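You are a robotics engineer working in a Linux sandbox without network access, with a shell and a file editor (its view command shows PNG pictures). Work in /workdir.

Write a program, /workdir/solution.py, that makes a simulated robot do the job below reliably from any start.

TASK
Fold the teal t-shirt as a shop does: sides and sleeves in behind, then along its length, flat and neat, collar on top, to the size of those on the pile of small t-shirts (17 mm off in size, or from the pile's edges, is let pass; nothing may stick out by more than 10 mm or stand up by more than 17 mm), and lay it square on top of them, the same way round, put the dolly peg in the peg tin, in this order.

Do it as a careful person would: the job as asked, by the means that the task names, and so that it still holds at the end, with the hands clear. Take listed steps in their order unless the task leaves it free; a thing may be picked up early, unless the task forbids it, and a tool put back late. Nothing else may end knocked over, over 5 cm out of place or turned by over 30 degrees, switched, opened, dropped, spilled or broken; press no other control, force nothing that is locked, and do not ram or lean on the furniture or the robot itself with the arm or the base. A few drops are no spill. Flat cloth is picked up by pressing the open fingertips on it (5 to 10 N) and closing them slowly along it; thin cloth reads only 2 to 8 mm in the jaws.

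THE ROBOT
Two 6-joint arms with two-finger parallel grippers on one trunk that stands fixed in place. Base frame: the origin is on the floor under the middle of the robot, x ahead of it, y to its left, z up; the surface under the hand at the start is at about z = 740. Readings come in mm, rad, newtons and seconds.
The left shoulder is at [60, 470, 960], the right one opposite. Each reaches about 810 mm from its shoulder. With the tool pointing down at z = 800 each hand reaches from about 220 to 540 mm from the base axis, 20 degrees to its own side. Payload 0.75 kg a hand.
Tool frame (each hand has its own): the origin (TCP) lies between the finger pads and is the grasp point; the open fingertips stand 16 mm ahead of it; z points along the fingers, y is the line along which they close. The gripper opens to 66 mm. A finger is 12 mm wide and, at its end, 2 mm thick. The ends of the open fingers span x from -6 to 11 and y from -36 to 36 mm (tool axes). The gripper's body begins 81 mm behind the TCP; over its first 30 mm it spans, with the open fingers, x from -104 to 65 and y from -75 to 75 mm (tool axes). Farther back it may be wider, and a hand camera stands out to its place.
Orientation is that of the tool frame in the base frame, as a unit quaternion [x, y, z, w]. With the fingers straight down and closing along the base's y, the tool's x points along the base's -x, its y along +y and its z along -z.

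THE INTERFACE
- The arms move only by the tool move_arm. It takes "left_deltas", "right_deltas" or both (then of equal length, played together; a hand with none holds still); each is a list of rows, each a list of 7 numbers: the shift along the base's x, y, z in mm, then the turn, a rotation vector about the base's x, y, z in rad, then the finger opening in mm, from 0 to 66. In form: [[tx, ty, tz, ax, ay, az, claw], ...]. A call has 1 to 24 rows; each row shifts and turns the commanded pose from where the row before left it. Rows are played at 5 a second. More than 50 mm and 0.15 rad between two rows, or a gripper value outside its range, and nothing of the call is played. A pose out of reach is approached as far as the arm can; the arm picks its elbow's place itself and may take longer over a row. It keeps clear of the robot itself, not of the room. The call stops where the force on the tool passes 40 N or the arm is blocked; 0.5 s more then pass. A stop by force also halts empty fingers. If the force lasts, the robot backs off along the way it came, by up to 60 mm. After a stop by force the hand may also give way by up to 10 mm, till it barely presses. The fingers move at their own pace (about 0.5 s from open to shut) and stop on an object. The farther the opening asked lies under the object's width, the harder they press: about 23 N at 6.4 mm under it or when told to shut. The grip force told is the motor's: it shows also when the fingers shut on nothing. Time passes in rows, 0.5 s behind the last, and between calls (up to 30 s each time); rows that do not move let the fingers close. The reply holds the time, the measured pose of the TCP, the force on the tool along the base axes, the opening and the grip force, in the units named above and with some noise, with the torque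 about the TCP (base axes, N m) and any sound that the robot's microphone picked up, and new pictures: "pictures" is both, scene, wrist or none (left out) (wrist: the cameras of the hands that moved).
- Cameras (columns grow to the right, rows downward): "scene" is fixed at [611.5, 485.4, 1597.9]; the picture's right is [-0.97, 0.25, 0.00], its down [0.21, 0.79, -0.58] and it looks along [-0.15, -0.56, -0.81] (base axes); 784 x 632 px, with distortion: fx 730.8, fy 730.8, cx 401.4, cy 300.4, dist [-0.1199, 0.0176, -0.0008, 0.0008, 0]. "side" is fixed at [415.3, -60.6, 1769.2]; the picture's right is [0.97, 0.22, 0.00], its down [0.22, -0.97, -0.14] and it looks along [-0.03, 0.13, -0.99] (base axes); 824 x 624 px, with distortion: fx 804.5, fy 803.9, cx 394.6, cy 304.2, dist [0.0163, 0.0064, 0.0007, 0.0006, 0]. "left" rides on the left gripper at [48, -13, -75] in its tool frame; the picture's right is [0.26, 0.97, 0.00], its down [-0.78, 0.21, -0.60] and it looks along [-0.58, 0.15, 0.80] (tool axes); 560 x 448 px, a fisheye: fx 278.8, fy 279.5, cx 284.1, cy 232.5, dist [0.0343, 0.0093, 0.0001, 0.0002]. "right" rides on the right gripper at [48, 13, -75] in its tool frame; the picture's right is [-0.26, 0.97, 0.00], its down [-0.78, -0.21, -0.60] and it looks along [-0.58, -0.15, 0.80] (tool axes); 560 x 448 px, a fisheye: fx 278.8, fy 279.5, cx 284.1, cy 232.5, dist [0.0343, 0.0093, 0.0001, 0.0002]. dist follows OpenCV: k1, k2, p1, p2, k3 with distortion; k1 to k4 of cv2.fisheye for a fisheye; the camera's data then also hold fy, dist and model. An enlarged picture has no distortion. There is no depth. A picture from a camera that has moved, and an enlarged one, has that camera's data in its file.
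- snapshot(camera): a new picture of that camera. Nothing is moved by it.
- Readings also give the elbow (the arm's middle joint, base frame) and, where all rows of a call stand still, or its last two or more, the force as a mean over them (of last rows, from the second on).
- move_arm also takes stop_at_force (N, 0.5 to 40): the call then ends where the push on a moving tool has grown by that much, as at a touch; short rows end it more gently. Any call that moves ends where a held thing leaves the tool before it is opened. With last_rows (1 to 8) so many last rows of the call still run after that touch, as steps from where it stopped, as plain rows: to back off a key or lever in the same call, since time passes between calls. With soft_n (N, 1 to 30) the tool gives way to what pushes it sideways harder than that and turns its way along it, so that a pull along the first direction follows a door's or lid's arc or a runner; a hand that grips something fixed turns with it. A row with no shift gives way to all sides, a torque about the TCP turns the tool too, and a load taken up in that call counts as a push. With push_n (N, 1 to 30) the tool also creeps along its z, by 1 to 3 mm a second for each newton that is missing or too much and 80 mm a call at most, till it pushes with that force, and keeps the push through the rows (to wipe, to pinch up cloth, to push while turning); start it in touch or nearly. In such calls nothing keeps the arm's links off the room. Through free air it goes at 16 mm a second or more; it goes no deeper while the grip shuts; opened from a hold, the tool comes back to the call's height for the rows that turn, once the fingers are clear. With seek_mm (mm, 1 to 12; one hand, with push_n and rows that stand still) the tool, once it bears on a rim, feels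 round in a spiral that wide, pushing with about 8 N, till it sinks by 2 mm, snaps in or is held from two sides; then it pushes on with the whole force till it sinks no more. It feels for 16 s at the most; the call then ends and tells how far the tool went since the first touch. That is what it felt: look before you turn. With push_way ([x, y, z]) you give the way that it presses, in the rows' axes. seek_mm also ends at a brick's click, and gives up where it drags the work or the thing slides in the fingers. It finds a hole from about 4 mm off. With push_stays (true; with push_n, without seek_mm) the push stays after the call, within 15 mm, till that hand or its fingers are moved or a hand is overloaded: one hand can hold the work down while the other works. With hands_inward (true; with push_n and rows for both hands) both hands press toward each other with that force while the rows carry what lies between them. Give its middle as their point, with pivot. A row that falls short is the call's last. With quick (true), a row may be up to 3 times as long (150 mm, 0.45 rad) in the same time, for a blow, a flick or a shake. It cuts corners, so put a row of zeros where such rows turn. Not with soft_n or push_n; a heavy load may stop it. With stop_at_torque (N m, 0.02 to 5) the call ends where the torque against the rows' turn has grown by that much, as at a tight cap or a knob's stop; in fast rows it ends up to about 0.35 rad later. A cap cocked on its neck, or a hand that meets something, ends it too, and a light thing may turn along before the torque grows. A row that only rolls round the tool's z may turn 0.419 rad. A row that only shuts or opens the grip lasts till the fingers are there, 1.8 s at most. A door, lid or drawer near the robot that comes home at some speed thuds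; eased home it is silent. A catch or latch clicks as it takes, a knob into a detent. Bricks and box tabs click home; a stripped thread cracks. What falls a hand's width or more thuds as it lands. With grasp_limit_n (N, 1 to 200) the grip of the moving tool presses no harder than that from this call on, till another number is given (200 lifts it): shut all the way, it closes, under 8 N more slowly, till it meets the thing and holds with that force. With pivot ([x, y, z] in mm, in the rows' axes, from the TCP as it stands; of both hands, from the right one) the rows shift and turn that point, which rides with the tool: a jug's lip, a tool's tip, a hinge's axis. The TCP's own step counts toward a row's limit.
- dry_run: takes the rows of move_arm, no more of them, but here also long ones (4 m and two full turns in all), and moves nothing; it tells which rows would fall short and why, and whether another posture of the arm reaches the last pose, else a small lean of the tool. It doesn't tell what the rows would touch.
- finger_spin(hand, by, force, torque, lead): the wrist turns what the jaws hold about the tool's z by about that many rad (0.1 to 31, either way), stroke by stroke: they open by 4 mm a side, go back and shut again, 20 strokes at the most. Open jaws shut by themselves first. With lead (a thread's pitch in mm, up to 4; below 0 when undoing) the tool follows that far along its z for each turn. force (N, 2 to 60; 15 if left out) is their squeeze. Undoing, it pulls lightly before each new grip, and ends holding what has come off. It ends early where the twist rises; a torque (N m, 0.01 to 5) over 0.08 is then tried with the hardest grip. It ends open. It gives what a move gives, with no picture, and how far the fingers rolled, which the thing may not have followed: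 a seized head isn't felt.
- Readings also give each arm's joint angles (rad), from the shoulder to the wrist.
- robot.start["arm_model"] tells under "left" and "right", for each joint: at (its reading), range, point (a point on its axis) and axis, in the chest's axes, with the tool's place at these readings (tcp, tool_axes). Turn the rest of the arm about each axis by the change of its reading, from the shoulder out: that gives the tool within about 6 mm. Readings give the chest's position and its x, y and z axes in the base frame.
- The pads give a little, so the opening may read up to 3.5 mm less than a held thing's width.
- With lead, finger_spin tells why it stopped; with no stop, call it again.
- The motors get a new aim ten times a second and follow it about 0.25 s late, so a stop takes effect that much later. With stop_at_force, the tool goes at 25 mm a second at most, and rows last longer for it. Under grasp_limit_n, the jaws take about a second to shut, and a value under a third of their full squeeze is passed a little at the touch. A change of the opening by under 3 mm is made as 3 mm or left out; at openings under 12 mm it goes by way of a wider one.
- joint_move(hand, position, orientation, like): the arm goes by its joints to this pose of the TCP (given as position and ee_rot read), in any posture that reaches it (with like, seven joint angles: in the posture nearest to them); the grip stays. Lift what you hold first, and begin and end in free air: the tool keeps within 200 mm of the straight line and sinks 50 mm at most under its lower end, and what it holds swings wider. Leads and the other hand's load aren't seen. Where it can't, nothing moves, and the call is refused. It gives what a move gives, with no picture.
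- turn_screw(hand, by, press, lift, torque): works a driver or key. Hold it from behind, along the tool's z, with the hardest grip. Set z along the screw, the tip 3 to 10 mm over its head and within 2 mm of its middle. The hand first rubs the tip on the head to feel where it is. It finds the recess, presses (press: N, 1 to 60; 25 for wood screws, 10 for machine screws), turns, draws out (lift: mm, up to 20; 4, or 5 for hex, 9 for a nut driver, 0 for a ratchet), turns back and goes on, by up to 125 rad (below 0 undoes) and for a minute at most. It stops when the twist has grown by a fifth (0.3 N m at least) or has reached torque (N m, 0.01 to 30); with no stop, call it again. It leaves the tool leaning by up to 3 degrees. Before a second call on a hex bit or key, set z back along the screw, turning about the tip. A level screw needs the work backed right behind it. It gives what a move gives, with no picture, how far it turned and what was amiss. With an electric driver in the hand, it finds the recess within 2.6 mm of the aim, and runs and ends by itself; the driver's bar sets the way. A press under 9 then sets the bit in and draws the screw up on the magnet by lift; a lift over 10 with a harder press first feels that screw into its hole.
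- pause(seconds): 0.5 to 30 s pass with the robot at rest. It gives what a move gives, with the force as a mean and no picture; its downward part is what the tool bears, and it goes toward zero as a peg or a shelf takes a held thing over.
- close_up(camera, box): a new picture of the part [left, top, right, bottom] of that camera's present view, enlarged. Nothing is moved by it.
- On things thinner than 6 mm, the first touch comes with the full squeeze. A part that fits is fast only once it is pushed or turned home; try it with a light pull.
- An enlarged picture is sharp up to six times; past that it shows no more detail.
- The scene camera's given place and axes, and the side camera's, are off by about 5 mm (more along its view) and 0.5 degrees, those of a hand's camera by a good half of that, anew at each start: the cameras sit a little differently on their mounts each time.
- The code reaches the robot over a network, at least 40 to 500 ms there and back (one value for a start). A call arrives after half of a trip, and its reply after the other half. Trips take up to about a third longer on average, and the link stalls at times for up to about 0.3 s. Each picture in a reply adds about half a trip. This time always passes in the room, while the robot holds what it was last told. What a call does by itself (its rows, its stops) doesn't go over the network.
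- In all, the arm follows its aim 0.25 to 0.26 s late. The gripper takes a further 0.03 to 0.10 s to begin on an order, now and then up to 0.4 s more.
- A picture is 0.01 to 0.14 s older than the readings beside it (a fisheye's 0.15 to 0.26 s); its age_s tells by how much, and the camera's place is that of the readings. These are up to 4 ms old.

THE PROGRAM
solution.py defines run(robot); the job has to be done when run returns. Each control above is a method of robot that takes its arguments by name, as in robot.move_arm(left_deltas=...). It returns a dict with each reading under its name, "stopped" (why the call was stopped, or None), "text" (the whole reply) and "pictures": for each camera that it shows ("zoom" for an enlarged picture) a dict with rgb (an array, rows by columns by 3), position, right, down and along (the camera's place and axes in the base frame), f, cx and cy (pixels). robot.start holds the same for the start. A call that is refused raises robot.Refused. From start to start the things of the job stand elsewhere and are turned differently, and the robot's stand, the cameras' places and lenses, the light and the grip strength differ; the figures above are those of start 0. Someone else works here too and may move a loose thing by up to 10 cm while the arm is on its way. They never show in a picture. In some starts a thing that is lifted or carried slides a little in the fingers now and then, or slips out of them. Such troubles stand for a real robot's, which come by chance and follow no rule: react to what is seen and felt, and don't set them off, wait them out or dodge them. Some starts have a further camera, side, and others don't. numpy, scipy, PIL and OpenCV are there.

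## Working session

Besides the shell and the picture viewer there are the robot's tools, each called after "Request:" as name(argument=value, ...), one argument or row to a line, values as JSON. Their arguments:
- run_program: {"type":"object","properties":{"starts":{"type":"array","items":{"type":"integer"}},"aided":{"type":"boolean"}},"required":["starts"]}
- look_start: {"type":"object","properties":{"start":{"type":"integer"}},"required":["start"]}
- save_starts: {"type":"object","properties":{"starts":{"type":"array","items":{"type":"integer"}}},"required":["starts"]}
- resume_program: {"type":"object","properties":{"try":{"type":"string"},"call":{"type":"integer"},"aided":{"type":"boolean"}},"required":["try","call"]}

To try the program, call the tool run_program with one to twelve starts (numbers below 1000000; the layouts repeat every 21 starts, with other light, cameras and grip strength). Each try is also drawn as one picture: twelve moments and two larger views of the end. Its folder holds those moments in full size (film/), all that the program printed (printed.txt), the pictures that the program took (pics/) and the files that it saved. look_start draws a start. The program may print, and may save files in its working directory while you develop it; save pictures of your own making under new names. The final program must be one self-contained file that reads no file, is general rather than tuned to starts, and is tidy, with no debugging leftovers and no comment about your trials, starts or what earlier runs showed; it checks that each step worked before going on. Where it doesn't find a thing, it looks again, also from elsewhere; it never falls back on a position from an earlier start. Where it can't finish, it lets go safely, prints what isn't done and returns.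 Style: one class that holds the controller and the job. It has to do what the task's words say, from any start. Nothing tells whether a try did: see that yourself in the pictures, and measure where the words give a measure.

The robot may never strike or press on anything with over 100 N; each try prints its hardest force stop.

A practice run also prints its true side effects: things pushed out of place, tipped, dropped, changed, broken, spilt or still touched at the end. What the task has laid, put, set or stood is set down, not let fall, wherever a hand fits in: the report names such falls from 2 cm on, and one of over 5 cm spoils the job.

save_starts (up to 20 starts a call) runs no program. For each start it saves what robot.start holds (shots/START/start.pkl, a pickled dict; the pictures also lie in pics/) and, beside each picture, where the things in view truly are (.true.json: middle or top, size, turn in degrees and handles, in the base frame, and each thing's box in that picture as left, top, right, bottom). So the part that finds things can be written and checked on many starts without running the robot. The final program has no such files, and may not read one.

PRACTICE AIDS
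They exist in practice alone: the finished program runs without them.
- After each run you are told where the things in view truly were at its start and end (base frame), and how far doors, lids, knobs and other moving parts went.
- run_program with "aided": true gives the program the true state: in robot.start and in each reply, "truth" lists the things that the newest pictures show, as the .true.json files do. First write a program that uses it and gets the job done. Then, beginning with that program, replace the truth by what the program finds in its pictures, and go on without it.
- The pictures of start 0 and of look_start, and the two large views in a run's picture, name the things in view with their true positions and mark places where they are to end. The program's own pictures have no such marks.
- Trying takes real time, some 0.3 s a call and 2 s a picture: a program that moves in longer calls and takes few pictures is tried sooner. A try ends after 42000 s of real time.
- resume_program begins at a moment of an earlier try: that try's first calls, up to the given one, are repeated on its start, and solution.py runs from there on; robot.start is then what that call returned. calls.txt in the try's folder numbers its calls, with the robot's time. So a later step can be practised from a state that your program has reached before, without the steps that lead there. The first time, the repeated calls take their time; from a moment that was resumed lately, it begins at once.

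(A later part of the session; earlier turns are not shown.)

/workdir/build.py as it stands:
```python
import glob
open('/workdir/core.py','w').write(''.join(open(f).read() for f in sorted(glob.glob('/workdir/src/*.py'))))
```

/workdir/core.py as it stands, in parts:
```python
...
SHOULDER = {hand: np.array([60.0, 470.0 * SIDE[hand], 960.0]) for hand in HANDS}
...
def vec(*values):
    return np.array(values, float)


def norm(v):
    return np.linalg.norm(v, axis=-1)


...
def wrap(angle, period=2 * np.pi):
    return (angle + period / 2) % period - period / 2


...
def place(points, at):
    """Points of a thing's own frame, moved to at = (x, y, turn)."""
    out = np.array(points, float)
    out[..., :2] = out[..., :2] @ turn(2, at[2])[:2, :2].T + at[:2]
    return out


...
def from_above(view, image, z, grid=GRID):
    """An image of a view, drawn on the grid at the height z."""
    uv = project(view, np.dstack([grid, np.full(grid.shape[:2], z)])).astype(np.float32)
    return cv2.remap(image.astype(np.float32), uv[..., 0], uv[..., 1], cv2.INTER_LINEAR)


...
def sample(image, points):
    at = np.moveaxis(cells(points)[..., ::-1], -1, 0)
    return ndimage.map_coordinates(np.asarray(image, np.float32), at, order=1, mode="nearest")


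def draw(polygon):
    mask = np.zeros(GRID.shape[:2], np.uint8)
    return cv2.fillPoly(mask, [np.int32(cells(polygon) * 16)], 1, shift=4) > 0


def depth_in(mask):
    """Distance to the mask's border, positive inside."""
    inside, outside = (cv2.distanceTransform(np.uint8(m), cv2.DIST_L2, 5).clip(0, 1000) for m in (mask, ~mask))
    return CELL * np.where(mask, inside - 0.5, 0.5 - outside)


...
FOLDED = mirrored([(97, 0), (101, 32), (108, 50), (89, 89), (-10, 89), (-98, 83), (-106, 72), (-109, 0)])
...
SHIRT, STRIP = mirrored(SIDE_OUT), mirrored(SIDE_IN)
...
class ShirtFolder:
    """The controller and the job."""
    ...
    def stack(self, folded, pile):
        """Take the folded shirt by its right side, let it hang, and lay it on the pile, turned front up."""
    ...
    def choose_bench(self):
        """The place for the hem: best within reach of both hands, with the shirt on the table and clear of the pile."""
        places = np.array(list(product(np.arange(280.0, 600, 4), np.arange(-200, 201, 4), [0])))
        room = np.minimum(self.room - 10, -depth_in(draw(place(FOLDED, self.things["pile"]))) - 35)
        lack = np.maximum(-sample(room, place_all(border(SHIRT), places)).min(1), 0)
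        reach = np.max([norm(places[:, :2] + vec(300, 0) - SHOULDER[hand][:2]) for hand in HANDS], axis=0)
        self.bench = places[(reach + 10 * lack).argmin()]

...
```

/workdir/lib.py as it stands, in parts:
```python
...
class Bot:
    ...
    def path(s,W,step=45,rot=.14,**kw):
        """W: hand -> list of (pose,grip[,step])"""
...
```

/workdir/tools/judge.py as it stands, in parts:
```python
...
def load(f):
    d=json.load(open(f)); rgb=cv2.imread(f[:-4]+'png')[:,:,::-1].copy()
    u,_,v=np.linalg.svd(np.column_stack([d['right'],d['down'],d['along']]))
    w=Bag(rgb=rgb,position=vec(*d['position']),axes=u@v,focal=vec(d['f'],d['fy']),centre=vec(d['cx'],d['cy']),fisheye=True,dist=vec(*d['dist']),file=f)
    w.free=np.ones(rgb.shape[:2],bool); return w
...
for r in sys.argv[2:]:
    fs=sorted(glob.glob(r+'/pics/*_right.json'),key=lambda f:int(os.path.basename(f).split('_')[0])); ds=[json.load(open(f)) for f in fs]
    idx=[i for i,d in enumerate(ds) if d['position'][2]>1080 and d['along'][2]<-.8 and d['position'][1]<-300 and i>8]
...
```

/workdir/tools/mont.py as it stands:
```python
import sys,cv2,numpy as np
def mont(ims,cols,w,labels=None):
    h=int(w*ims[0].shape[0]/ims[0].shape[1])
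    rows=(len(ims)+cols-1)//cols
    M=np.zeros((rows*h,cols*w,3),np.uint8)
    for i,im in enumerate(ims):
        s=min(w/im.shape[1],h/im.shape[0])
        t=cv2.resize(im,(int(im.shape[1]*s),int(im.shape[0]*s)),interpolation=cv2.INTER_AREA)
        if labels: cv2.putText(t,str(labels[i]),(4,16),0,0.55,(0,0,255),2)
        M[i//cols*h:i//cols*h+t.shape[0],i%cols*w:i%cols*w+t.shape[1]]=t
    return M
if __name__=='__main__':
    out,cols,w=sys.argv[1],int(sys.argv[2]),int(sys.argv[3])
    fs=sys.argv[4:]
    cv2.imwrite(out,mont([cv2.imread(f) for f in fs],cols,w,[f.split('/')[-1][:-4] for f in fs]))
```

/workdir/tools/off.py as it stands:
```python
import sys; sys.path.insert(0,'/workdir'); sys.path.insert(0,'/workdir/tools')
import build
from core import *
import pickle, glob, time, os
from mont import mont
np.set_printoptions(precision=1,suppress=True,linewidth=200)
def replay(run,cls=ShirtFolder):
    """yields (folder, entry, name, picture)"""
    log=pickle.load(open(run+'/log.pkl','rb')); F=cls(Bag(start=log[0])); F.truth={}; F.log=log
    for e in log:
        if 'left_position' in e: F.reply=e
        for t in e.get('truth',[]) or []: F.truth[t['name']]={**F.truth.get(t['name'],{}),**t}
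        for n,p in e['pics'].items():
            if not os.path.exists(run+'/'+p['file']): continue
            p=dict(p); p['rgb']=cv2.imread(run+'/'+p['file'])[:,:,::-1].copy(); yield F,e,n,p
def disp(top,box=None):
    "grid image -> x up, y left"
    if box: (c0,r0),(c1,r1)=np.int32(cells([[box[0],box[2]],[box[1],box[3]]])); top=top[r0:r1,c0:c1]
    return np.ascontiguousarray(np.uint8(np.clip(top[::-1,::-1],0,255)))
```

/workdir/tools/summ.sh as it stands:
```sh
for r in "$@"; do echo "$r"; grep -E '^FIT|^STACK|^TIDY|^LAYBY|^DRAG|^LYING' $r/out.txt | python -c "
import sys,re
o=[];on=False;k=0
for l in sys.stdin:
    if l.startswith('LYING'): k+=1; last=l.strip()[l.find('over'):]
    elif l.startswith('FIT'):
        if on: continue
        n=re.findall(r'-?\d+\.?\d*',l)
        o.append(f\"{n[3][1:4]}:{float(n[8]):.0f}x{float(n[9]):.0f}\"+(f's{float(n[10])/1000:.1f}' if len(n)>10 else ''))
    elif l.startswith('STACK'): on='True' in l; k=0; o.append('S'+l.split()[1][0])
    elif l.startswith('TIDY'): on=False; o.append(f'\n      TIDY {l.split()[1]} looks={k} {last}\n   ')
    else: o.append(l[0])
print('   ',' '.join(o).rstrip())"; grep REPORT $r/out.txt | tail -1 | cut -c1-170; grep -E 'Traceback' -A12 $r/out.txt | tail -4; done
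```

View /workdir/a.png

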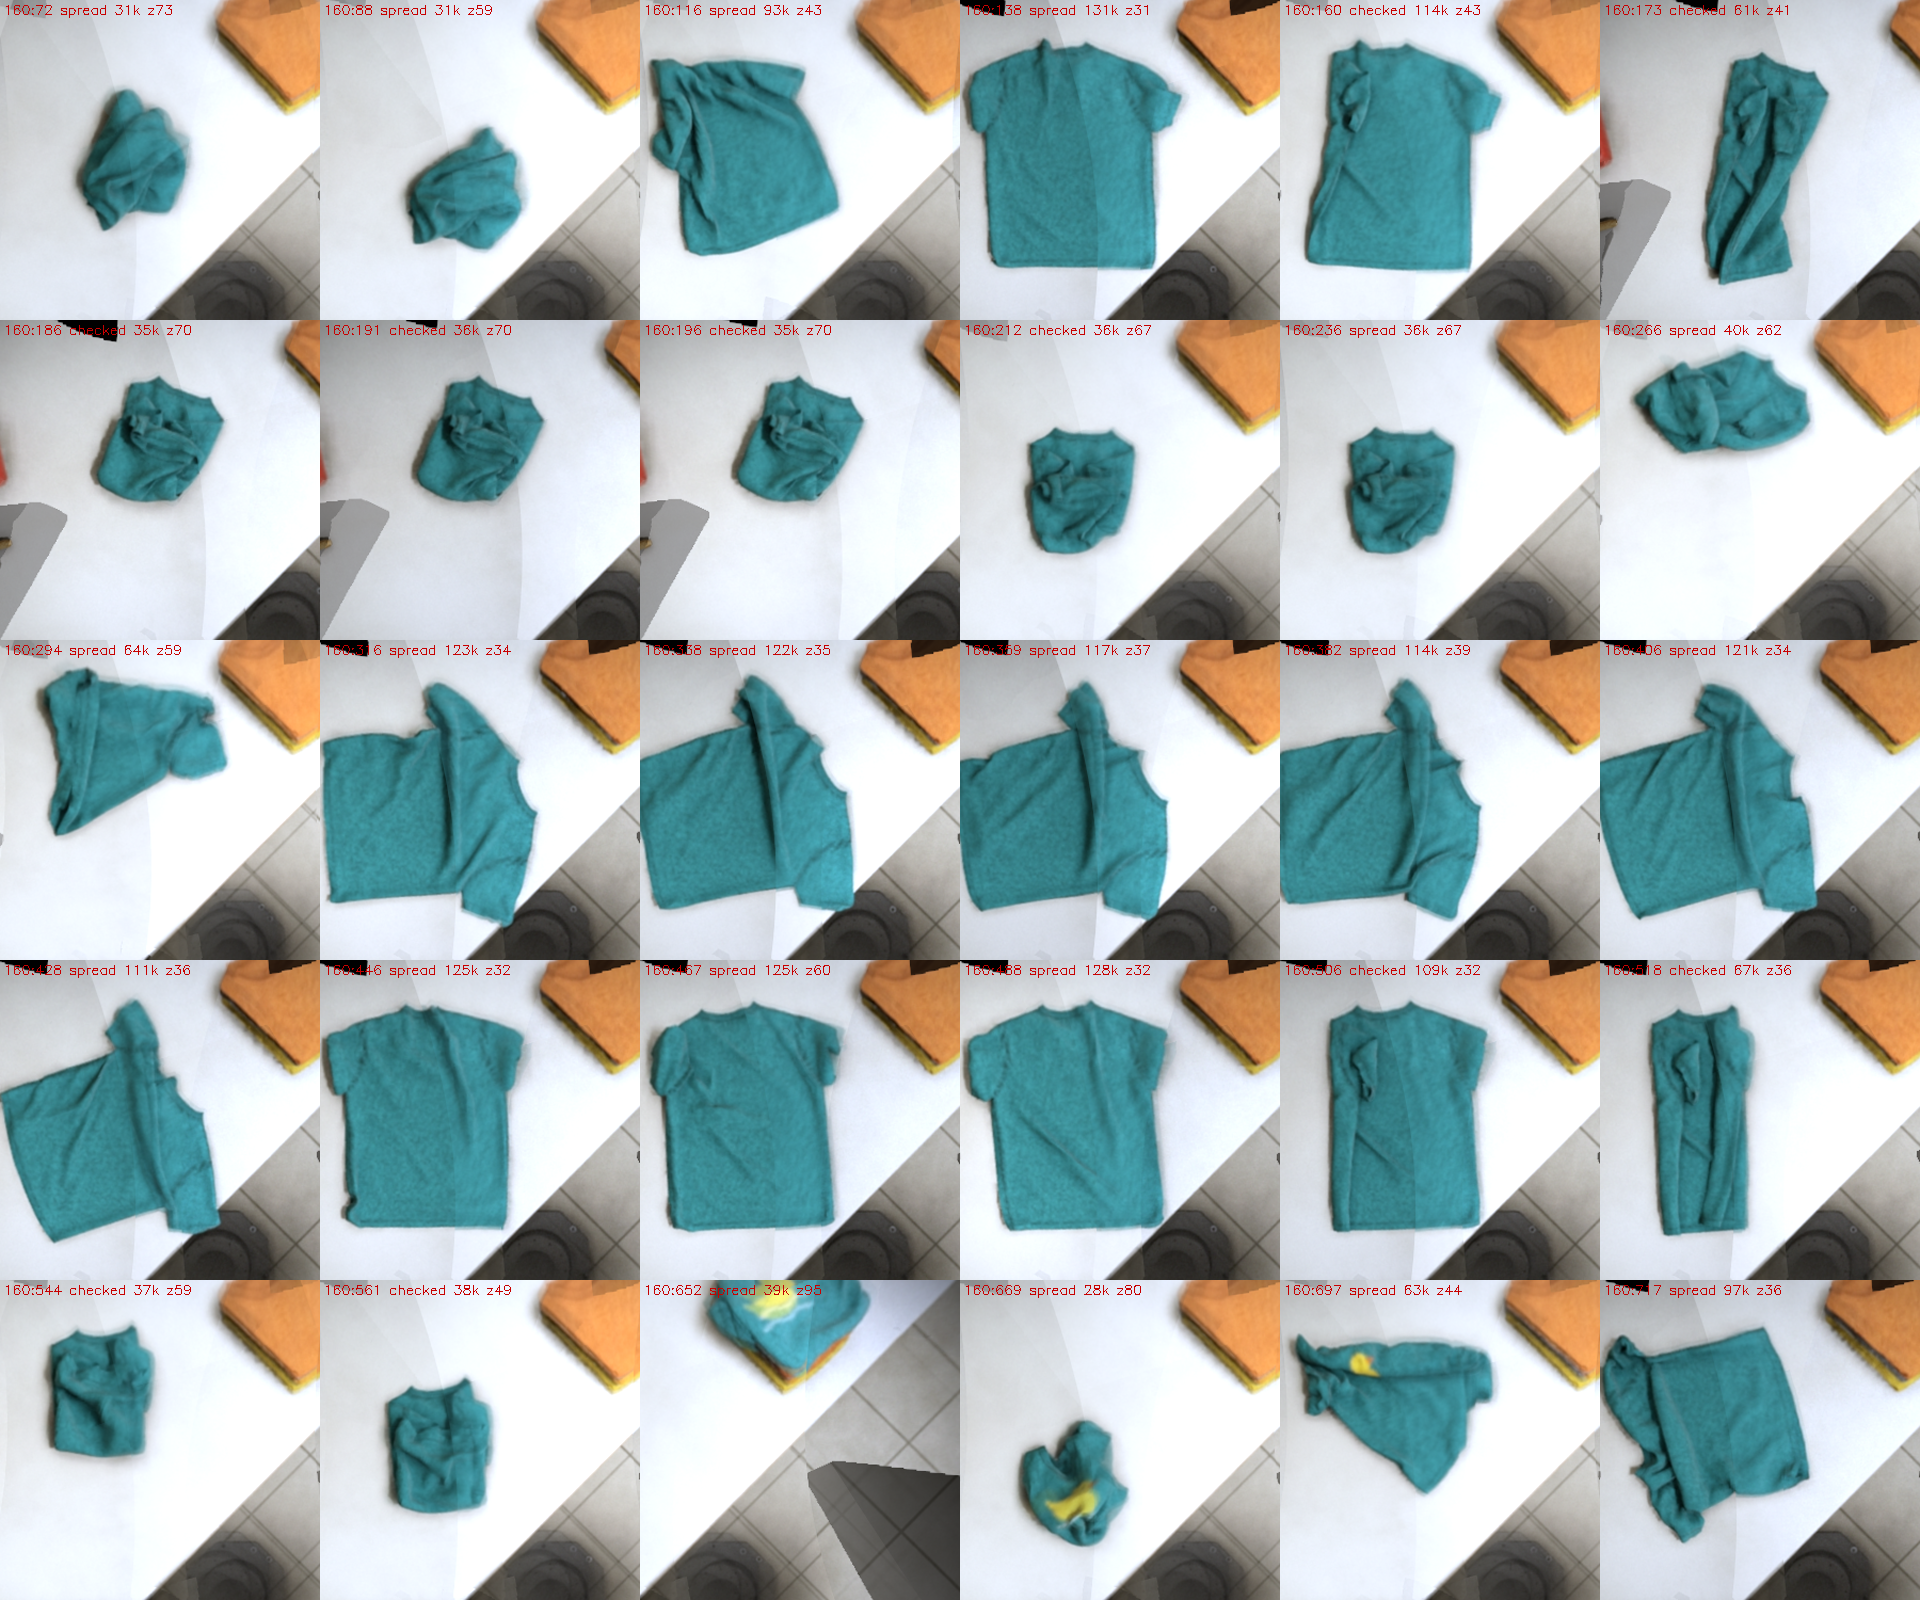

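View /workdir/b.png

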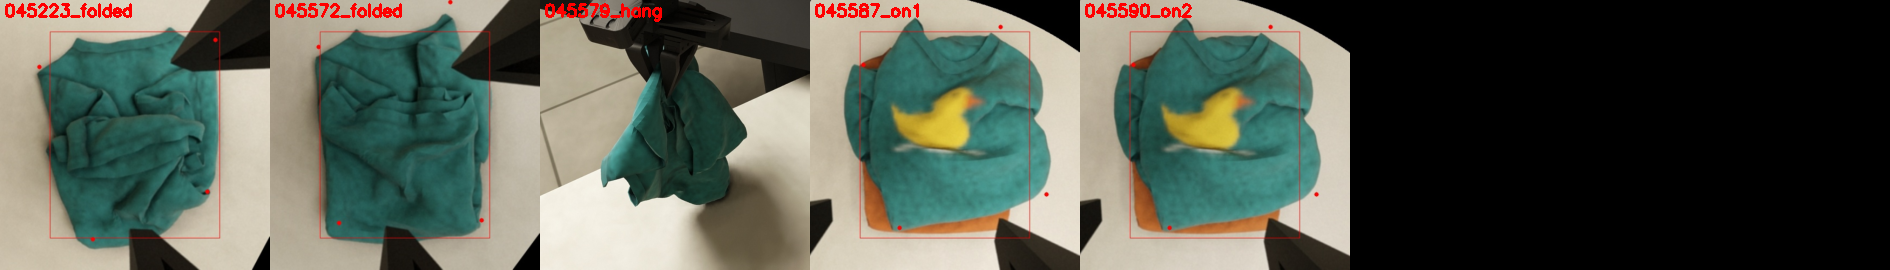

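```bash
cd /workdir; cat > tools/t6.py <<'E'
from off import *
L=pickle.load(open('layouts.pkl','rb')); st=pickle.load(open('shots/0/start.pkl','rb'))
for k,l in L.items():
    F=ShirtFolder(Bag(start=st)); F.things=dict(l.things); F.room=l.room; F.cloth=l.cloth; F.choose_bench(); print(k,F.bench,'pile',l.things['pile'][:2],round(np.degrees(wrap(l.things['pile'][2]))),round(norm(l.things['pile'][:2]-SHOULDER['right'][:2])))
l=L[13]; print(sample(l.room,np.array([[300,0],[400,-100],[500,-200],[250,100]])))
res=[]
pd=-depth_in(draw(place(FOLDED,l.things['pile'])))
for x,y,a in product(range(260,440,5),range(-20,180,5),np.arange(-.5,.51,.05)):
    at=vec(x,y,a); d=lambda h,p:norm(place(vec(*p),at)-SHOULDER[h][:2])
    if sample(l.room,place(SHIRT,at)).min()<5 or sample(pd,place(SHIRT,at)).min()<20 or place(SHIRT,at)[:,0].min()<275: continue
    ds=vec(d('right',(10,142)),d('right',(290,-35))-10,d('left',(290,35))-10,d('right',(345,-70))-10,d('left',(345,75))-10)
    res.append((ds.max(),x,y,a,ds))
for a in np.arange(-.5,.51,.1):
    r=[q for q in res if abs(q[3]-a)<.01]
    if r: print(min(r,key=lambda q:q[0]))
E
python tools/t6.py; grep -E 'FIT|fold_side|fold_over|!!|slide|scoop|stack' runs/045_start160/out.txt | sed -n 1,75p | cut -c1-220; bash tools/summ.sh runs/042_start139 runs/040_start118
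```

```text
0 [292.   0.   0.] pile [ 527.6 -533.5] 30 472
1 [280.   0.   0.] pile [ 369.6 -685. ] -5 377
2 [280.   0.   0.] pile [ 365.5 -731. ] -25 402
3 [292.   0.   0.] pile [ 551.4 -648.3] 31 523
4 [280.   0.   0.] pile [ 461.6 -584.7] 25 418
5 [280.   0.   0.] pile [ 508.9 -668.7] 22 491
6 [280.   0.   0.] pile [ 533.4 -505.5] -19 475
7 [280.   0.   0.] pile [ 499.8 -618.5] 24 464
8 [284.   0.   0.] pile [ 535.6 -686.8] 1 523
9 [280.   0.   0.] pile [ 512.1 -641.5] -27 484
10 [280.   0.   0.] pile [ 371.8 -622.4] 21 347
11 [280.   0.   0.] pile [ 485.7 -647.4] -8 461
12 [280.   0.   0.] pile [ 524.  -569.9] 22 475
13 [316.  88.   0.] pile [ 724.7 -253.4] 40 699
14 [280.   0.   0.] pile [ 432.3 -631.8] 8 406
15 [280.   0.   0.] pile [ 453.  -594.3] 16 412
16 [280.   0.   0.] pile [ 430.7 -752.8] 24 466
17 [288.   0.   0.] pile [ 606.1 -602.7] 21 562
18 [280.   0.   0.] pile [ 359.8 -629.1] 23 339
19 [280.   0.   0.] pile [ 535.3 -493.9] 6 476
20 [280.   0.   0.] pile [ 349.9 -706.7] 6 374
[47. 47. 47. 50.]
(np.float64(799.0181342956038), 350, 120, np.float64(-0.5), array([799. , 664.6, 714.6, 656.8, 762.9]))
(np.float64(779.6284710675637), 345, 100, np.float64(-0.4), array([779.6, 675.9, 713.3, 674.8, 757.4]))
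(np.float64(774.6178013865975), 345, 95, np.float64(-0.30000000000000004), array([774.6, 699.3, 704.3, 703.9, 744.8]))
(np.float64(759.3133160614949), 345, 80, np.float64(-0.20000000000000007), array([759.3, 715.2, 699.1, 725.9, 735.2]))
(np.float64(748.9558418248643), 345, 70, np.float64(-0.10000000000000009), array([747.2, 732.8, 688.8, 749. , 720.5]))
(np.float64(759.041611357929), 295, 105, np.float64(-1.1102230246251565e-16), array([757.7, 743.1, 610.1, 759. , 638.5]))
(np.float64(772.7635837660773), 295, 85, np.float64(0.09999999999999987), array([734.5, 751.1, 601.3, 772.8, 624. ]))
(np.float64(788.7477592235367), 310, 55, np.float64(0.19999999999999984), array([705.3, 760.4, 608.4, 788.7, 624.9]))
(np.float64(798.8735225125959), 325, 20, np.float64(0.2999999999999998), array([670.3, 764.1, 616.2, 798.9, 625.7]))
(np.float64(806.1804250958689), 340, -15, np.float64(0.3999999999999998), array([634.4, 765.5, 622.5, 806.2, 624.5]))
(np.float64(826.1625893563438), 350, -20, np.float64(0.4999999999999998), array([623.6, 781.7, 607.3, 826.2, 604. ]))
FIT [677.9 -44. ] 151.3 0.222 [ 87.  -84.3] [329. 103.] size [242.  187.3] sleeve 0.0
FIT [620.9 -75.3] 150.6 0.219 [ 78.5 -96.6] [323.9 102.3] size [245.4 198.9] sleeve 0.0
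FIT [351.9  46.1] 21.9 0.659 [  11.9 -166. ] [398.9 151.8] size [387.  317.8] sleeve 0.0
FIT [307.7  89.1] 1.0 0.922 [  -2.1 -208.3] [423.1 187.4] size [425.1 395.7] sleeve 4344.0
#141 fold_side/pinch t=309.9 real=4 l:[343. 229. 739.] t0.1 e=[1. 1. 4.] Fz=13 g=35.5
#142 fold_side/pinch t=311.6 real=13 l:[344. 228. 739.] t0.1 e=[1. 1. 4.] Fz=12 g=3.0
#143 fold_over/lead t=313.6 real=15 l:[344. 178. 767.] t0.1 e=[-1.  1. -1.] Fz=2 g=3.0
#144 fold_over/release t=315.9 real=23 l:[346. 146. 818.] t0.1 e=[-0. -1.  0.] Fz=-5 g=40.0
#147 fold_side/pinch t=321.8 real=9 l:[632. 274. 739.] t0.2 e=[1. 1. 4.] Fz=6 g=35.9
#148 fold_side/pinch t=322.9 real=17 l:[635. 273. 738.] t0.2 e=[4. 0. 9.] Fz=11 g=35.9
#149 fold_side/pinch t=324.2 real=23 l:[636. 272. 738.] t0.2 e=[ 5. -1.  9.] Fz=11 g=3.7
#150 fold_over/lead t=326.5 real=39 l:[636. 165. 776.] t0.5 e=[-2. -1.  0.] Fz=2 g=3.7
#151 fold_over/release t=328.8 real=29 l:[639. 134. 828.] t0.6 e=[ 0. -2.  2.] Fz=-5 g=39.6
FIT [300.9  95.9] 3.1 0.877 [  -1.6 -226.5] [425.3 146.2] size [426.9 372.7]
#164 fold_side/pinch t=354.2 real=10 l:[331. -45. 740.] t0.2 e=[ 1. -1.  6.] Fz=9 g=35.9 r:[617. -98. 752.] t0.5 e=[6. 1. 9.] Fz=9 g=35.9
#165 fold_side/pinch t=356.1 real=28 l:[332. -45. 740.] t0.2 e=[ 2. -1.  6.] Fz=9 g=3.3 r:[620. -96. 752.] t0.5 e=[8. 3. 9.] Fz=6 g=3.7
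#166 fold_over/lead t=361.6 real=96 l:[301. 183. 788.] t0.2 e=[  9. -15.  13.] Fz=-3 g=3.0 r:[588.  64. 796.] t0.9 e=[11. -4.  2.] Fz=-4 g=3.7
    !! ["right hand out of reach, approached as far as the arm can: row 15 (row 15: the arm can't take that pose from this posture; short by 18.0 mm and 0.087 rad)"]
#167 fold_over/lead t=363.4 real=28 l:[294. 198. 776.] t0.2 e=[2. 1. 1.] Fz=-2 g=3.0 r:[581.  74. 815.] t0.9 e=[ 3.  6. 21.] Fz=3 g=3.7
#168 fold_over/release t=365.8 real=27 l:[292. 228. 830.] t0.2 e=[1. 1. 5.] Fz=-7 g=40.0 r:[585.  70. 869.] t0.9 e=[ 8.  3. 25.] Fz=-4 g=40.0
FIT [279.5 171.6] -10.5 0.787 [ -4.  -92.9] [424.   89.5] size [428.  182.4]
#180 fold_over/lead t=394.1 real=78 l:[594. 170. 784.] t0.4 e=[-2. -1. -4.] Fz=3 g=4.8 r:[538.  84. 798.] t1.0 e=[-1.  0.  2.] Fz=6 g=2.2
#181 fold_over/release t=397.6 real=43 l:[616. 167. 784.] t0.6 e=[-10.  -0. -54.] Fz=3 g=40.0 r:[552.  80. 780.] t0.9 e=[-17.   0. -66.] Fz=-1 g=40.3
    !! ["right hand out of reach, approached as far as the arm can: row 6 (row 6: the arm can't take that pose from this posture; short by 19.0 mm and 0.105 rad)"]
FIT [576.3 127.1] -24.3 0.904 [-118.3  -91. ] [108.5  92.1] size [226.9 183.1]
FIT [577.  127.4] -24.9 0.908 [-118.9  -91.1] [108.4  92.4] size [227.4 183.5]
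FIT [577.  127.4] -24.8 0.910 [-118.9  -91. ] [109.1  91.4] size [228.  182.3]
#200 slide/pinch t=424.3 real=14 l:[526. 227. 740.] t0.1 e=[ 6. -3.  4.] Fz=17 g=41.4 r:[492. 118. 757.] t0.8 e=[ 3.  8. 13.] Fz=11 g=42.2
#201 slide/pinch t=430.2 real=99 l:[529. 223. 740.] t0.1 e=[ 9. -6.  4.] Fz=15 g=4.4 r:[494. 119. 757.] t0.8 e=[ 5.  9. 13.] Fz=7 g=7.4
#202 slide/lead t=432.8 real=51 l:[409. 132. 746.] t0.1 e=[ 3. -3. -6.] Fz=-4 g=4.4 r:[420.  27. 760.] t0.7 e=[ 1.  1. -0.] Fz=-6 g=7.0
#203 slide/release t=439.4 real=110 l:[408. 131. 795.] t0.1 e=[ 2. -4. -7.] Fz=-5 g=26.3 r:[418.  25. 806.] t0.7 e=[-1. -1. -4.] Fz=-6 g=26.3
FIT [489.4  75.1] -3.4 0.893 [-117.1  -97.8] [105.8  95.1] size [222.9 193. ]
#224 scoop/travel t=484.2 real=2 r:[398.   1. 870.] t0.9 e=[-2. -0. 71.] Fz=-5 g=62.2
    !! ["right hand out of reach, approached as far as the arm can: row 13 (row 13: the arm can't take that pose from this posture; short by 18.0 mm and 0.122 rad)"]
#226 scoop/travel t=491.4 real=3 r:[387. -37. 886.] t0.9 e=[-13. -38.  88.] Fz=4 g=62.2
    !! ['right hand out of reach, approached as far as the arm can: row 16 (row 16: joint 6 at its end (1 is at the shoulder); short by 8.0 mm and 0.017 rad)']
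FIT [672.5 -32.8] 146.4 0.260 [  91.3 -109. ] [339.1 108.2] size [247.7 217.1] sleeve 0.0
    !! ["right hand out of reach, approached as far as the arm can: row 12 (row 12: the arm can't take that pose from this posture; short by 10.0 mm and 0.087 rad)"]
    !! ["right hand out of reach, approached as far as the arm can: row 1 (row 1: the arm can't take that pose from this posture; short by 7.0 mm and 0.035 rad)"]
    !! ["right hand out of reach, approached as far as the arm can: row 1 (row 1: the arm can't take that pose from this posture; short by 0.0 mm and 0.07 rad)"]
FIT [822.6 164.9] -151.7 0.287 [  94.5 -135.9] [308.2 142.8] size [213.7 278.7] sleeve 0.0
    !! ["right hand out of reach, approached as far as the arm can: row 1 (row 1: the arm can't take that pose from this posture; short by 0.0 mm and 0.052 rad)"]
FIT [613.  276.3] -95.9 0.454 [  51.2 -155.1] [401.6 150.4] size [350.4 305.5] sleeve 0.0
FIT [459.6 298.5] -81.7 0.849 [  -0.8 -235.5] [403.6 230.3] size [404.4 465.8] sleeve 5516.0
FIT [427.7 300.1] -72.8 0.838 [  -2.1 -231.5] [396.  235.3] size [398.1 466.8] sleeve 5716.0
FIT [429.9 303.1] -76.1 0.823 [  -1.6 -224.2] [397.2 229.8] size [398.8 454. ] sleeve 4968.0
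FIT [453.  317.6] -80.7 0.807 [   3.8 -217.2] [394.7 232. ] size [390.9 449.2] sleeve 4764.0
FIT [418.2 287.5] -71.3 0.844 [   2.4 -229.4] [383.5 225.5] size [381.1 454.9] sleeve 5380.0
FIT [414.4 268.7] -71.6 0.781 [   2.4 -219.1] [363.5 229.2] size [361.1 448.3] sleeve 5352.0
FIT [307.1 100.2] -0.2 0.878 [   0.5 -178.7] [412.7 187.2] size [412.2 365.9] sleeve 2364.0
FIT [305.3  88.2] 2.3 0.882 [   0.6 -175.5] [419.8 176.7] size [419.2 352.2] sleeve 1884.0
FIT [305.8  72.2] 3.3 0.896 [  -3.1 -180.6] [420.3 192.3] size [423.4 372.9] sleeve 2368.0
#491 fold_side/pinch t=1107.2 real=3 l:[334. 203. 738.] t0.1 e=[-1. -0.  4.] Fz=12 g=35.5
#492 fold_side/pinch t=1108.5 real=8 l:[335. 203. 739.] t0.1 e=[ 0. -1.  4.] Fz=13 g=3.0
#493 fold_over/lead t=1110.6 real=19 l:[336. 166. 761.] t0.1 e=[-1.  2. -1.] Fz=1 g=3.0
#494 fold_over/release t=1112.9 real=15 l:[337. 135. 813.] t0.1 e=[-2.  1.  0.] Fz=-5 g=40.0
#497 fold_side/pinch t=1118.3 real=4 l:[585. 271. 736.] t0.1 e=[-1.  2.  1.] Fz=8 g=35.9
#498 fold_side/pinch t=1119.4 real=8 l:[587. 271. 736.] t0.1 e=[2. 2. 5.] Fz=9 g=35.9
#499 fold_side/pinch t=1120.7 real=11 l:[588. 270. 736.] t0.1 e=[2. 1. 5.] Fz=9 g=3.3
#500 fold_over/lead t=1123.4 real=21 l:[593. 151. 772.] t0.4 e=[-2.  0. -4.] Fz=2 g=3.3
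#501 fold_over/release t=1125.7 real=10 l:[597. 121. 827.] t0.5 e=[-0.  0.  1.] Fz=-5 g=40.3
FIT [301.4  78.1] 6.3 0.890 [  -6.3 -205.1] [420.2 117.9] size [426.5 323. ]
#510 fold_side/pinch t=1141.8 real=8 l:[344. -64. 741.] t0.4 e=[ 1. -1.  7.] Fz=8 g=36.3 r:[621. -60. 754.] t0.6 e=[ 5.  4. 11.] Fz=9 g=35.9
#511 fold_side/pinch t=1144.1 real=30 l:[346. -63. 741.] t0.4 e=[ 3. -1.  7.] Fz=8 g=3.0 r:[622. -59. 754.] t0.6 e=[ 6.  5. 11.] Fz=8 g=5.2
#512 fold_over/lead t=1149.0 real=65 l:[324.  98. 779.] t0.4 e=[2. 1. 3.] Fz=-4 g=3.0 r:[601.  43. 793.] t0.9 e=[ 0.  0. -1.] Fz=4 g=4.8
#513 fold_over/release t=1151.6 real=18 l:[321. 128. 829.] t0.4 e=[2. 1. 3.] Fz=-6 g=40.0 r:[604.  39. 844.] t0.9 e=[ 2. -4.  0.] Fz=-4 g=40.0
FIT [294.7 102. ] 1.2 0.864 [  2.5 -93.6] [419.7  91. ] size [417.3 184.6]
#528 fold_over/lead t=1190.9 real=35 l:[542. 167. 867.] t0.7 e=[-63. -10.  79.] Fz=-2 g=3.0 r:[535.  57. 864.] t1.0 e=[-61.   8.  68.] Fz=4 g=3.3
#529 fold_over/lead t=1195.4 real=34 l:[604. 177. 787.] t0.7 e=[-1. -0. -1.] Fz=2 g=3.0 r:[596.  49. 795.] t1.0 e=[-0.  0. -1.] Fz=6 g=3.3
#530 fold_over/release t=1198.7 real=23 l:[635. 180. 838.] t0.9 e=[ 0.  2. -0.] Fz=-5 g=40.0 r:[596.  45. 841.] t1.0 e=[-0. -4. -5.] Fz=-5 g=40.3
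FIT [592.3 111.7] -2.3 0.937 [-112.5  -94.4] [119.8  92.4] size [232.2 186.9]
#549 slide/pinch t=1242.3 real=11 l:[506. 181. 741.] t0.1 e=[-2. -1.  4.] Fz=8 g=41.4 r:[505.  48. 754.] t0.7 e=[ 4.  2. 10.] Fz=10 g=41.8
#550 slide/pinch t=1248.2 real=61 l:[508. 181. 741.] t0.1 e=[ 0. -2.  4.] Fz=7 g=5.9 r:[507.  49. 753.] t0.7 e=[7. 3. 9.] Fz=8 g=5.5
#551 slide/lead t=1250.0 real=18 l:[403. 135. 754.] t0.1 e=[0. 1. 1.] Fz=-5 g=5.9 r:[410.   3. 759.] t0.8 e=[ 2.  1. -1.] Fz=-7 g=5.2
#552 slide/release t=1256.7 real=41 l:[403. 132. 804.] t0.1 e=[ 1. -1.  1.] Fz=-5 g=25.9 r:[407.   3. 809.] t0.8 e=[-1.  1. -1.] Fz=-6 g=26.3
runs/042_start139
    .22:260x188s0.0 L .22:228x214s0.0 L .70:391x325s0.3 L .90:424x386s3.1 .90:416x405s4.7 .90:409x324 .82:412x182 .90:238x186 .90:237x184 ST 
      TIDY False looks=14 over [  5.5  23.  -12.2  -6. ] size [213.  200.6] 0.837
    .17:226x185s0.0 L .40:261x323s0.4 L .72:427x455s3.9 L .77:439x415s2.8 L .77:443x409s3.6 L .73:432x413s4.6 L .77:461x388s3.0 L .71:425x424s4.1 L .76:469x395s2.2 L .73:472x384s1.9 L .74:408x434s4.1 L .68:356x466s8.2 L .72:412x362s1.0 L
REPORT on14 com [-18. -18.] neck [ 39. -77.] [[-114, -119], [85, -113], [82, 12], [-78, 83]] z 17.0 56.0 slab [734.0, -242.0] -50.0
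runs/040_start118
    .23:238x201s0.0 L .22:202x236s0.0 L .53:330x301s0.0 L .85:403x359s2.5 L .84:398x350s1.6 L .61:302x436s3.1 L .82:400x343s0.8 L .63:286x440s4.3 L .88:392x396s4.1 L .58:250x466s4.7 L .88:392x406s4.8 L .64:416x408s3.4 L .81:410x343s1.6 L .69:428x375s2.8 L
```

```bash
cd /workdir; cat > tools/seq.py <<'E'
"""top views (uncalibrated) of the right hand's overview pictures of unaided runs"""
from off import *
import json
ims=[]
for r in sys.argv[4:]:
    fs=sorted(glob.glob(r+'/pics/*_right.json'),key=lambda f:int(os.path.basename(f).split('_')[0]))
    for f in fs[8:]:
        d=json.load(open(f))
        if d['position'][2]<1080: continue
        rgb=cv2.imread(f[:-4]+'png'); u,_,v=np.linalg.svd(np.column_stack([d['right'],d['down'],d['along']]))
        w=Bag(position=vec(*d['position']),axes=u@v,focal=vec(d['f'],d['fy']),centre=vec(d['cx'],d['cy']),fisheye=True,dist=vec(*d['dist']))
        pile=d['position'][1]<-330
        if pile and d['along'][2]>-.8 or not pile and d['position'][2]<1190: continue
        c,s=(w.position[:2],190) if pile else (vec(500,-30),330)
        g=c+np.stack(np.meshgrid(np.linspace(s,-s,240),np.linspace(s,-s,240),indexing='ij'),-1)
        im=np.uint8(from_above(w,rgb,810 if pile else 745,g)); cv2.putText(im,r.split('start')[1]+':'+os.path.basename(f)[:3],(3,14),0,.5,(0,0,255),1); ims.append(im)
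cv2.imwrite(sys.argv[1],mont(ims,int(sys.argv[2]),int(sys.argv[3])))
E
rm -f a.png; python tools/seq.py a.png 12 160 runs/046_start164 runs/046_start169 runs/046_start170 runs/046_start171
```

```text
(no output)
```

View /workdir/a.png

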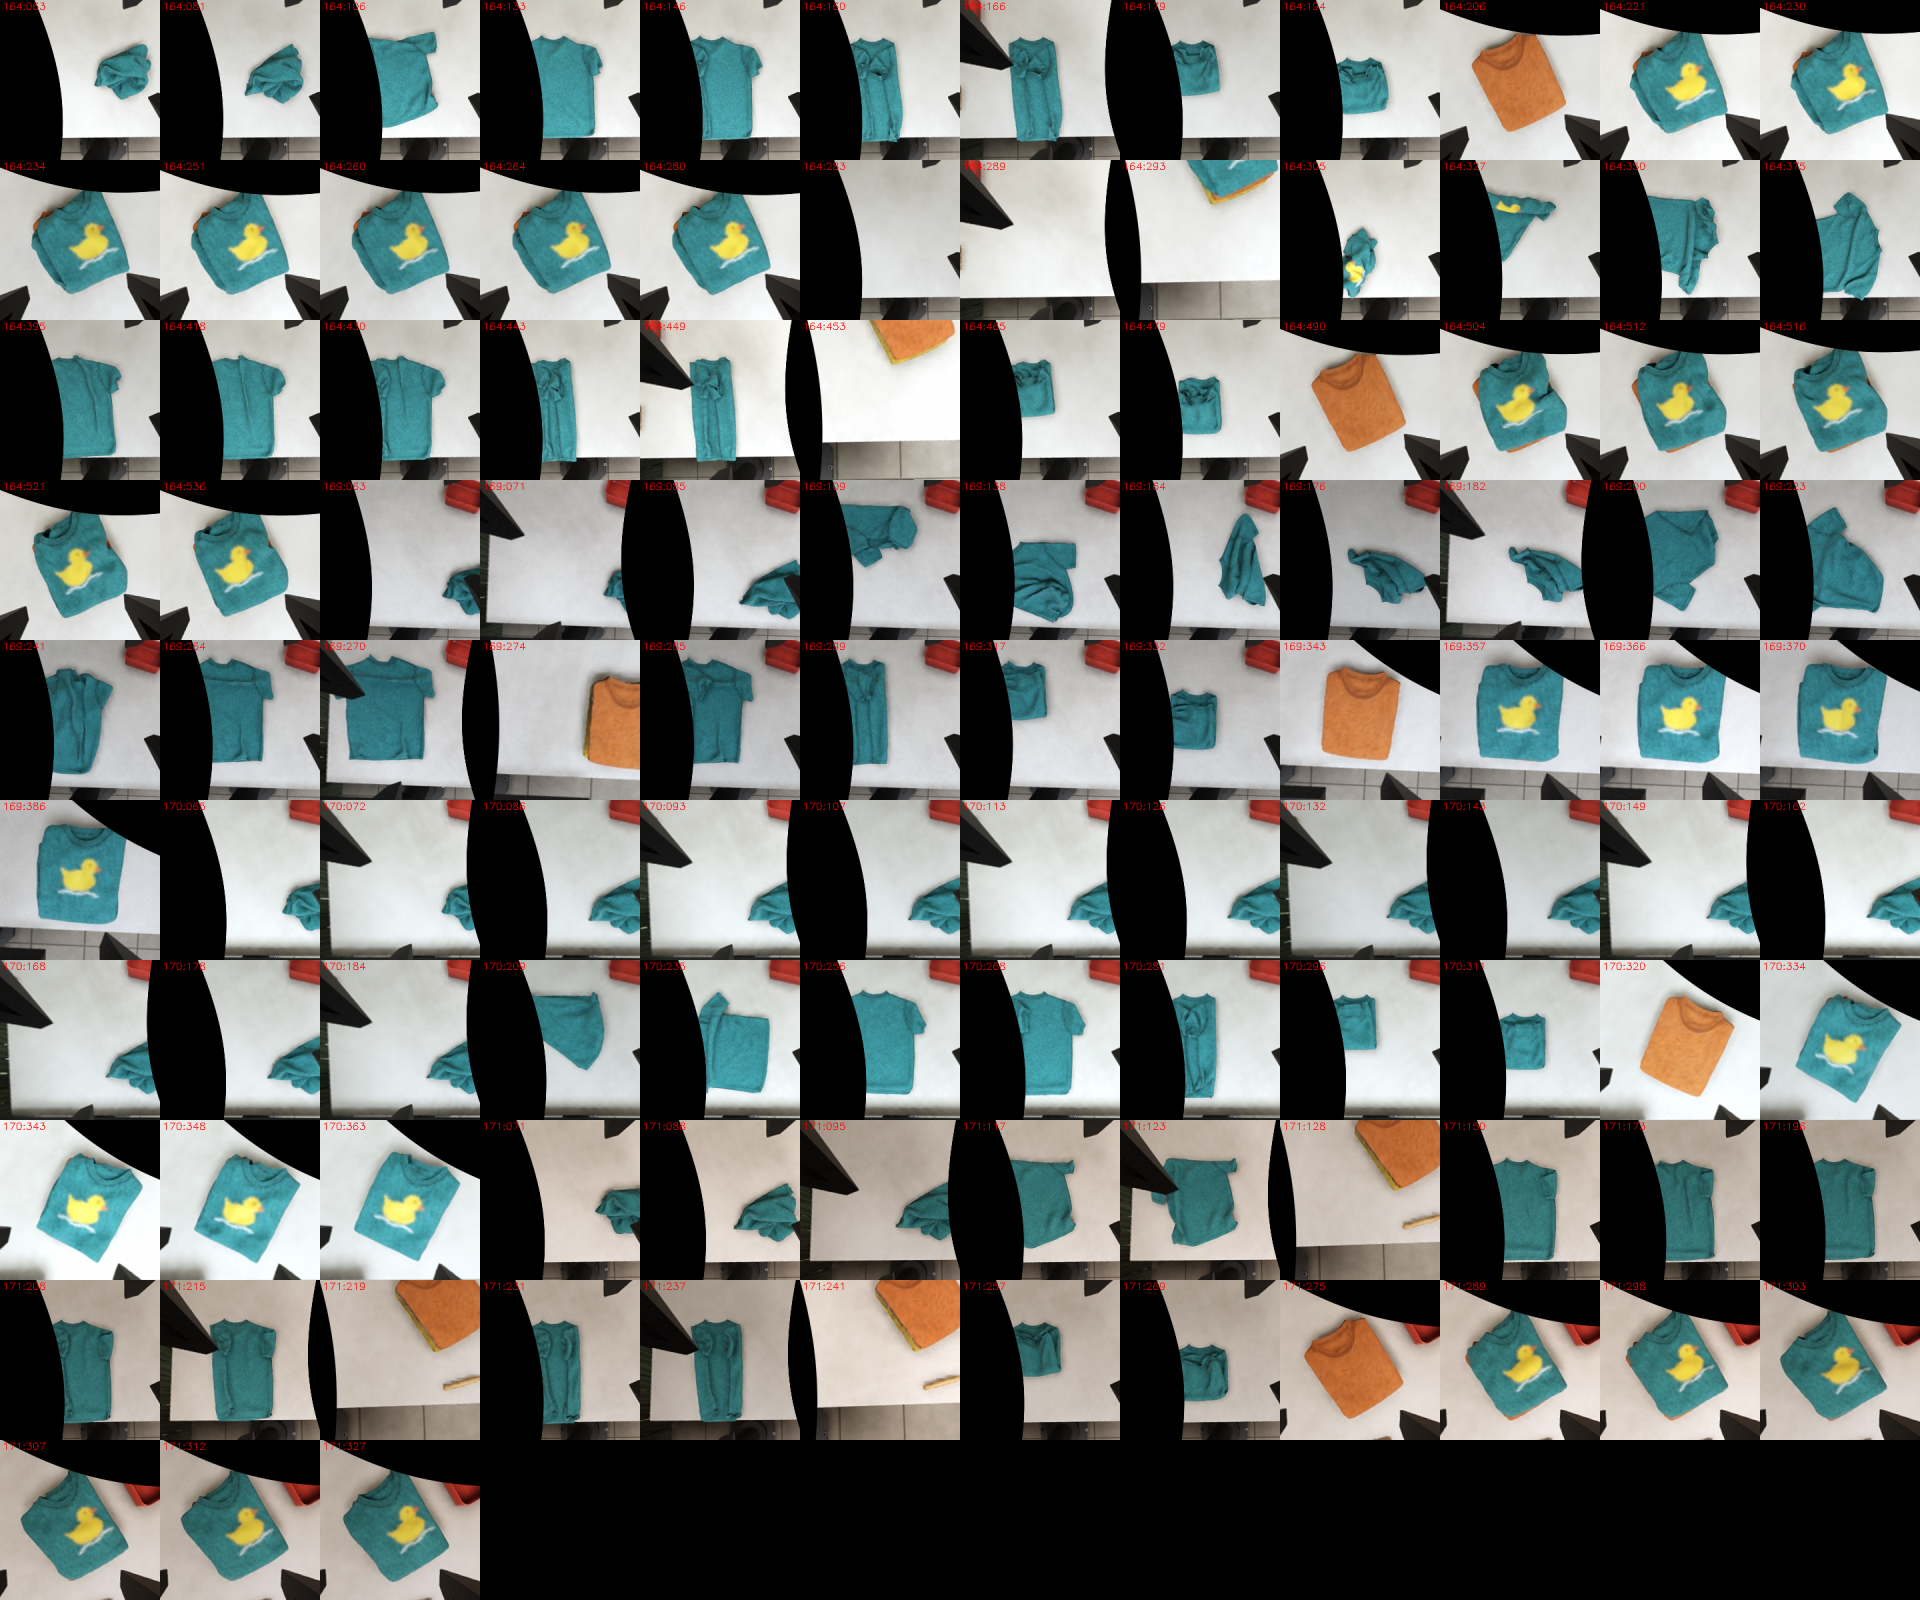

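```bash
cd /workdir; ls runs/046_start170/pics | grep png | sed -n 28,75p | tr '\n' ' '; sed -n 75,125p runs/046_start170/calls.txt | tr '\n' ';'; rm -f a.png; python - <<'E'
import sys; sys.path.insert(0,'tools')
from off import *
fs=[f for f in sorted(glob.glob('runs/046_start170/pics/*.png')) if 84<=int(os.path.basename(f)[:3])<=192]
import json
fs=[f for f in fs if json.load(open(f[:-3]+'json'))['position'][2]<1000]
ims=[]
for f in fs:
    im=cv2.imread(f); cv2.putText(im,os.path.basename(f),(5,25),0,.8,(0,0,255),2); ims.append(im); print(f,json.load(open(f[:-3]+'json'))['position'])
cv2.imwrite('a.png',mont(ims,4,420))
E
```

```text
067_side.png 071_left.png 072_right.png 074_right.png 085_left.png 086_right.png 087_scene.png 088_side.png 092_left.png 093_right.png 095_left.png 096_right.png 106_left.png 107_right.png 108_scene.png 109_side.png 112_left.png 113_right.png 116_left.png 117_right.png 125_left.png 126_right.png 127_scene.png 128_side.png 131_left.png 132_right.png 135_left.png 136_right.png 142_left.png 143_right.png 144_scene.png 145_side.png 148_left.png 149_right.png 152_left.png 153_right.png 161_left.png 162_right.png 163_scene.png 164_side.png 167_left.png 168_right.png 170_left.png 171_right.png 177_left.png 178_right.png 179_scene.png 180_side.png 75 170.9 s move_arm;76 171.2 s snapshot;77 171.8 s snapshot;78 173.8 s move_arm;79 174.9 s move_arm;80 175.9 s move_arm;81 177.5 s move_arm;82 180.6 s move_arm;83 185.1 s move_arm;84 189.5 s move_arm;85 189.8 s snapshot;86 190.3 s snapshot;87 190.8 s snapshot;88 191.3 s snapshot;89 195.8 s move_arm;90 199.4 s move_arm;91 199.8 s snapshot;92 200.3 s snapshot;93 205.3 s move_arm;94 205.7 s snapshot;95 206.2 s snapshot;96 208.2 s move_arm;97 209.3 s move_arm;98 210.7 s move_arm;99 213.6 s move_arm;100 217.7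 s move_arm;101 221.7 s move_arm;102 222.0 s snapshot;103 222.5 s snapshot;104 223.0 s snapshot;105 223.5 s snapshot;106 228.0 s move_arm;107 231.6 s move_arm;108 231.9 s snapshot;109 232.4 s snapshot;110 237.5 s move_arm;111 237.8 s snapshot;112 238.4 s snapshot;113 240.7 s move_arm;114 246.5 s move_arm;115 249.4 s move_arm;116 254.2 s move_arm;117 254.6 s snapshot;118 255.1 s snapshot;119 255.6 s snapshot;120 256.1 s snapshot;121 260.5 s move_arm;122 264.3 s move_arm;123 264.6 s snapshot;124 265.1 s snapshot;125 270.3 s move_arm;runs/046_start170/pics/095_left.png [277.8, -83.3, 847.7]
runs/046_start170/pics/096_right.png [324.7, -465.7, 883.7]
runs/046_start170/pics/116_left.png [280.1, -81.8, 847.3]
runs/046_start170/pics/117_right.png [319.9, -463.4, 884.3]
runs/046_start170/pics/135_left.png [293.3, -72.9, 845.1]
runs/046_start170/pics/136_right.png [312.6, -456.5, 883.0]
runs/046_start170/pics/152_left.png [289.8, -75.8, 845.4]
runs/046_start170/pics/153_right.png [322.7, -456.9, 882.7]
runs/046_start170/pics/170_left.png [295.0, -71.8, 845.4]
runs/046_start170/pics/171_right.png [303.0, -437.2, 882.2]
runs/046_start170/pics/188_left.png [292.6, -70.8, 843.9]
runs/046_start170/pics/189_right.png [402.1, -345.0, 881.5]
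```

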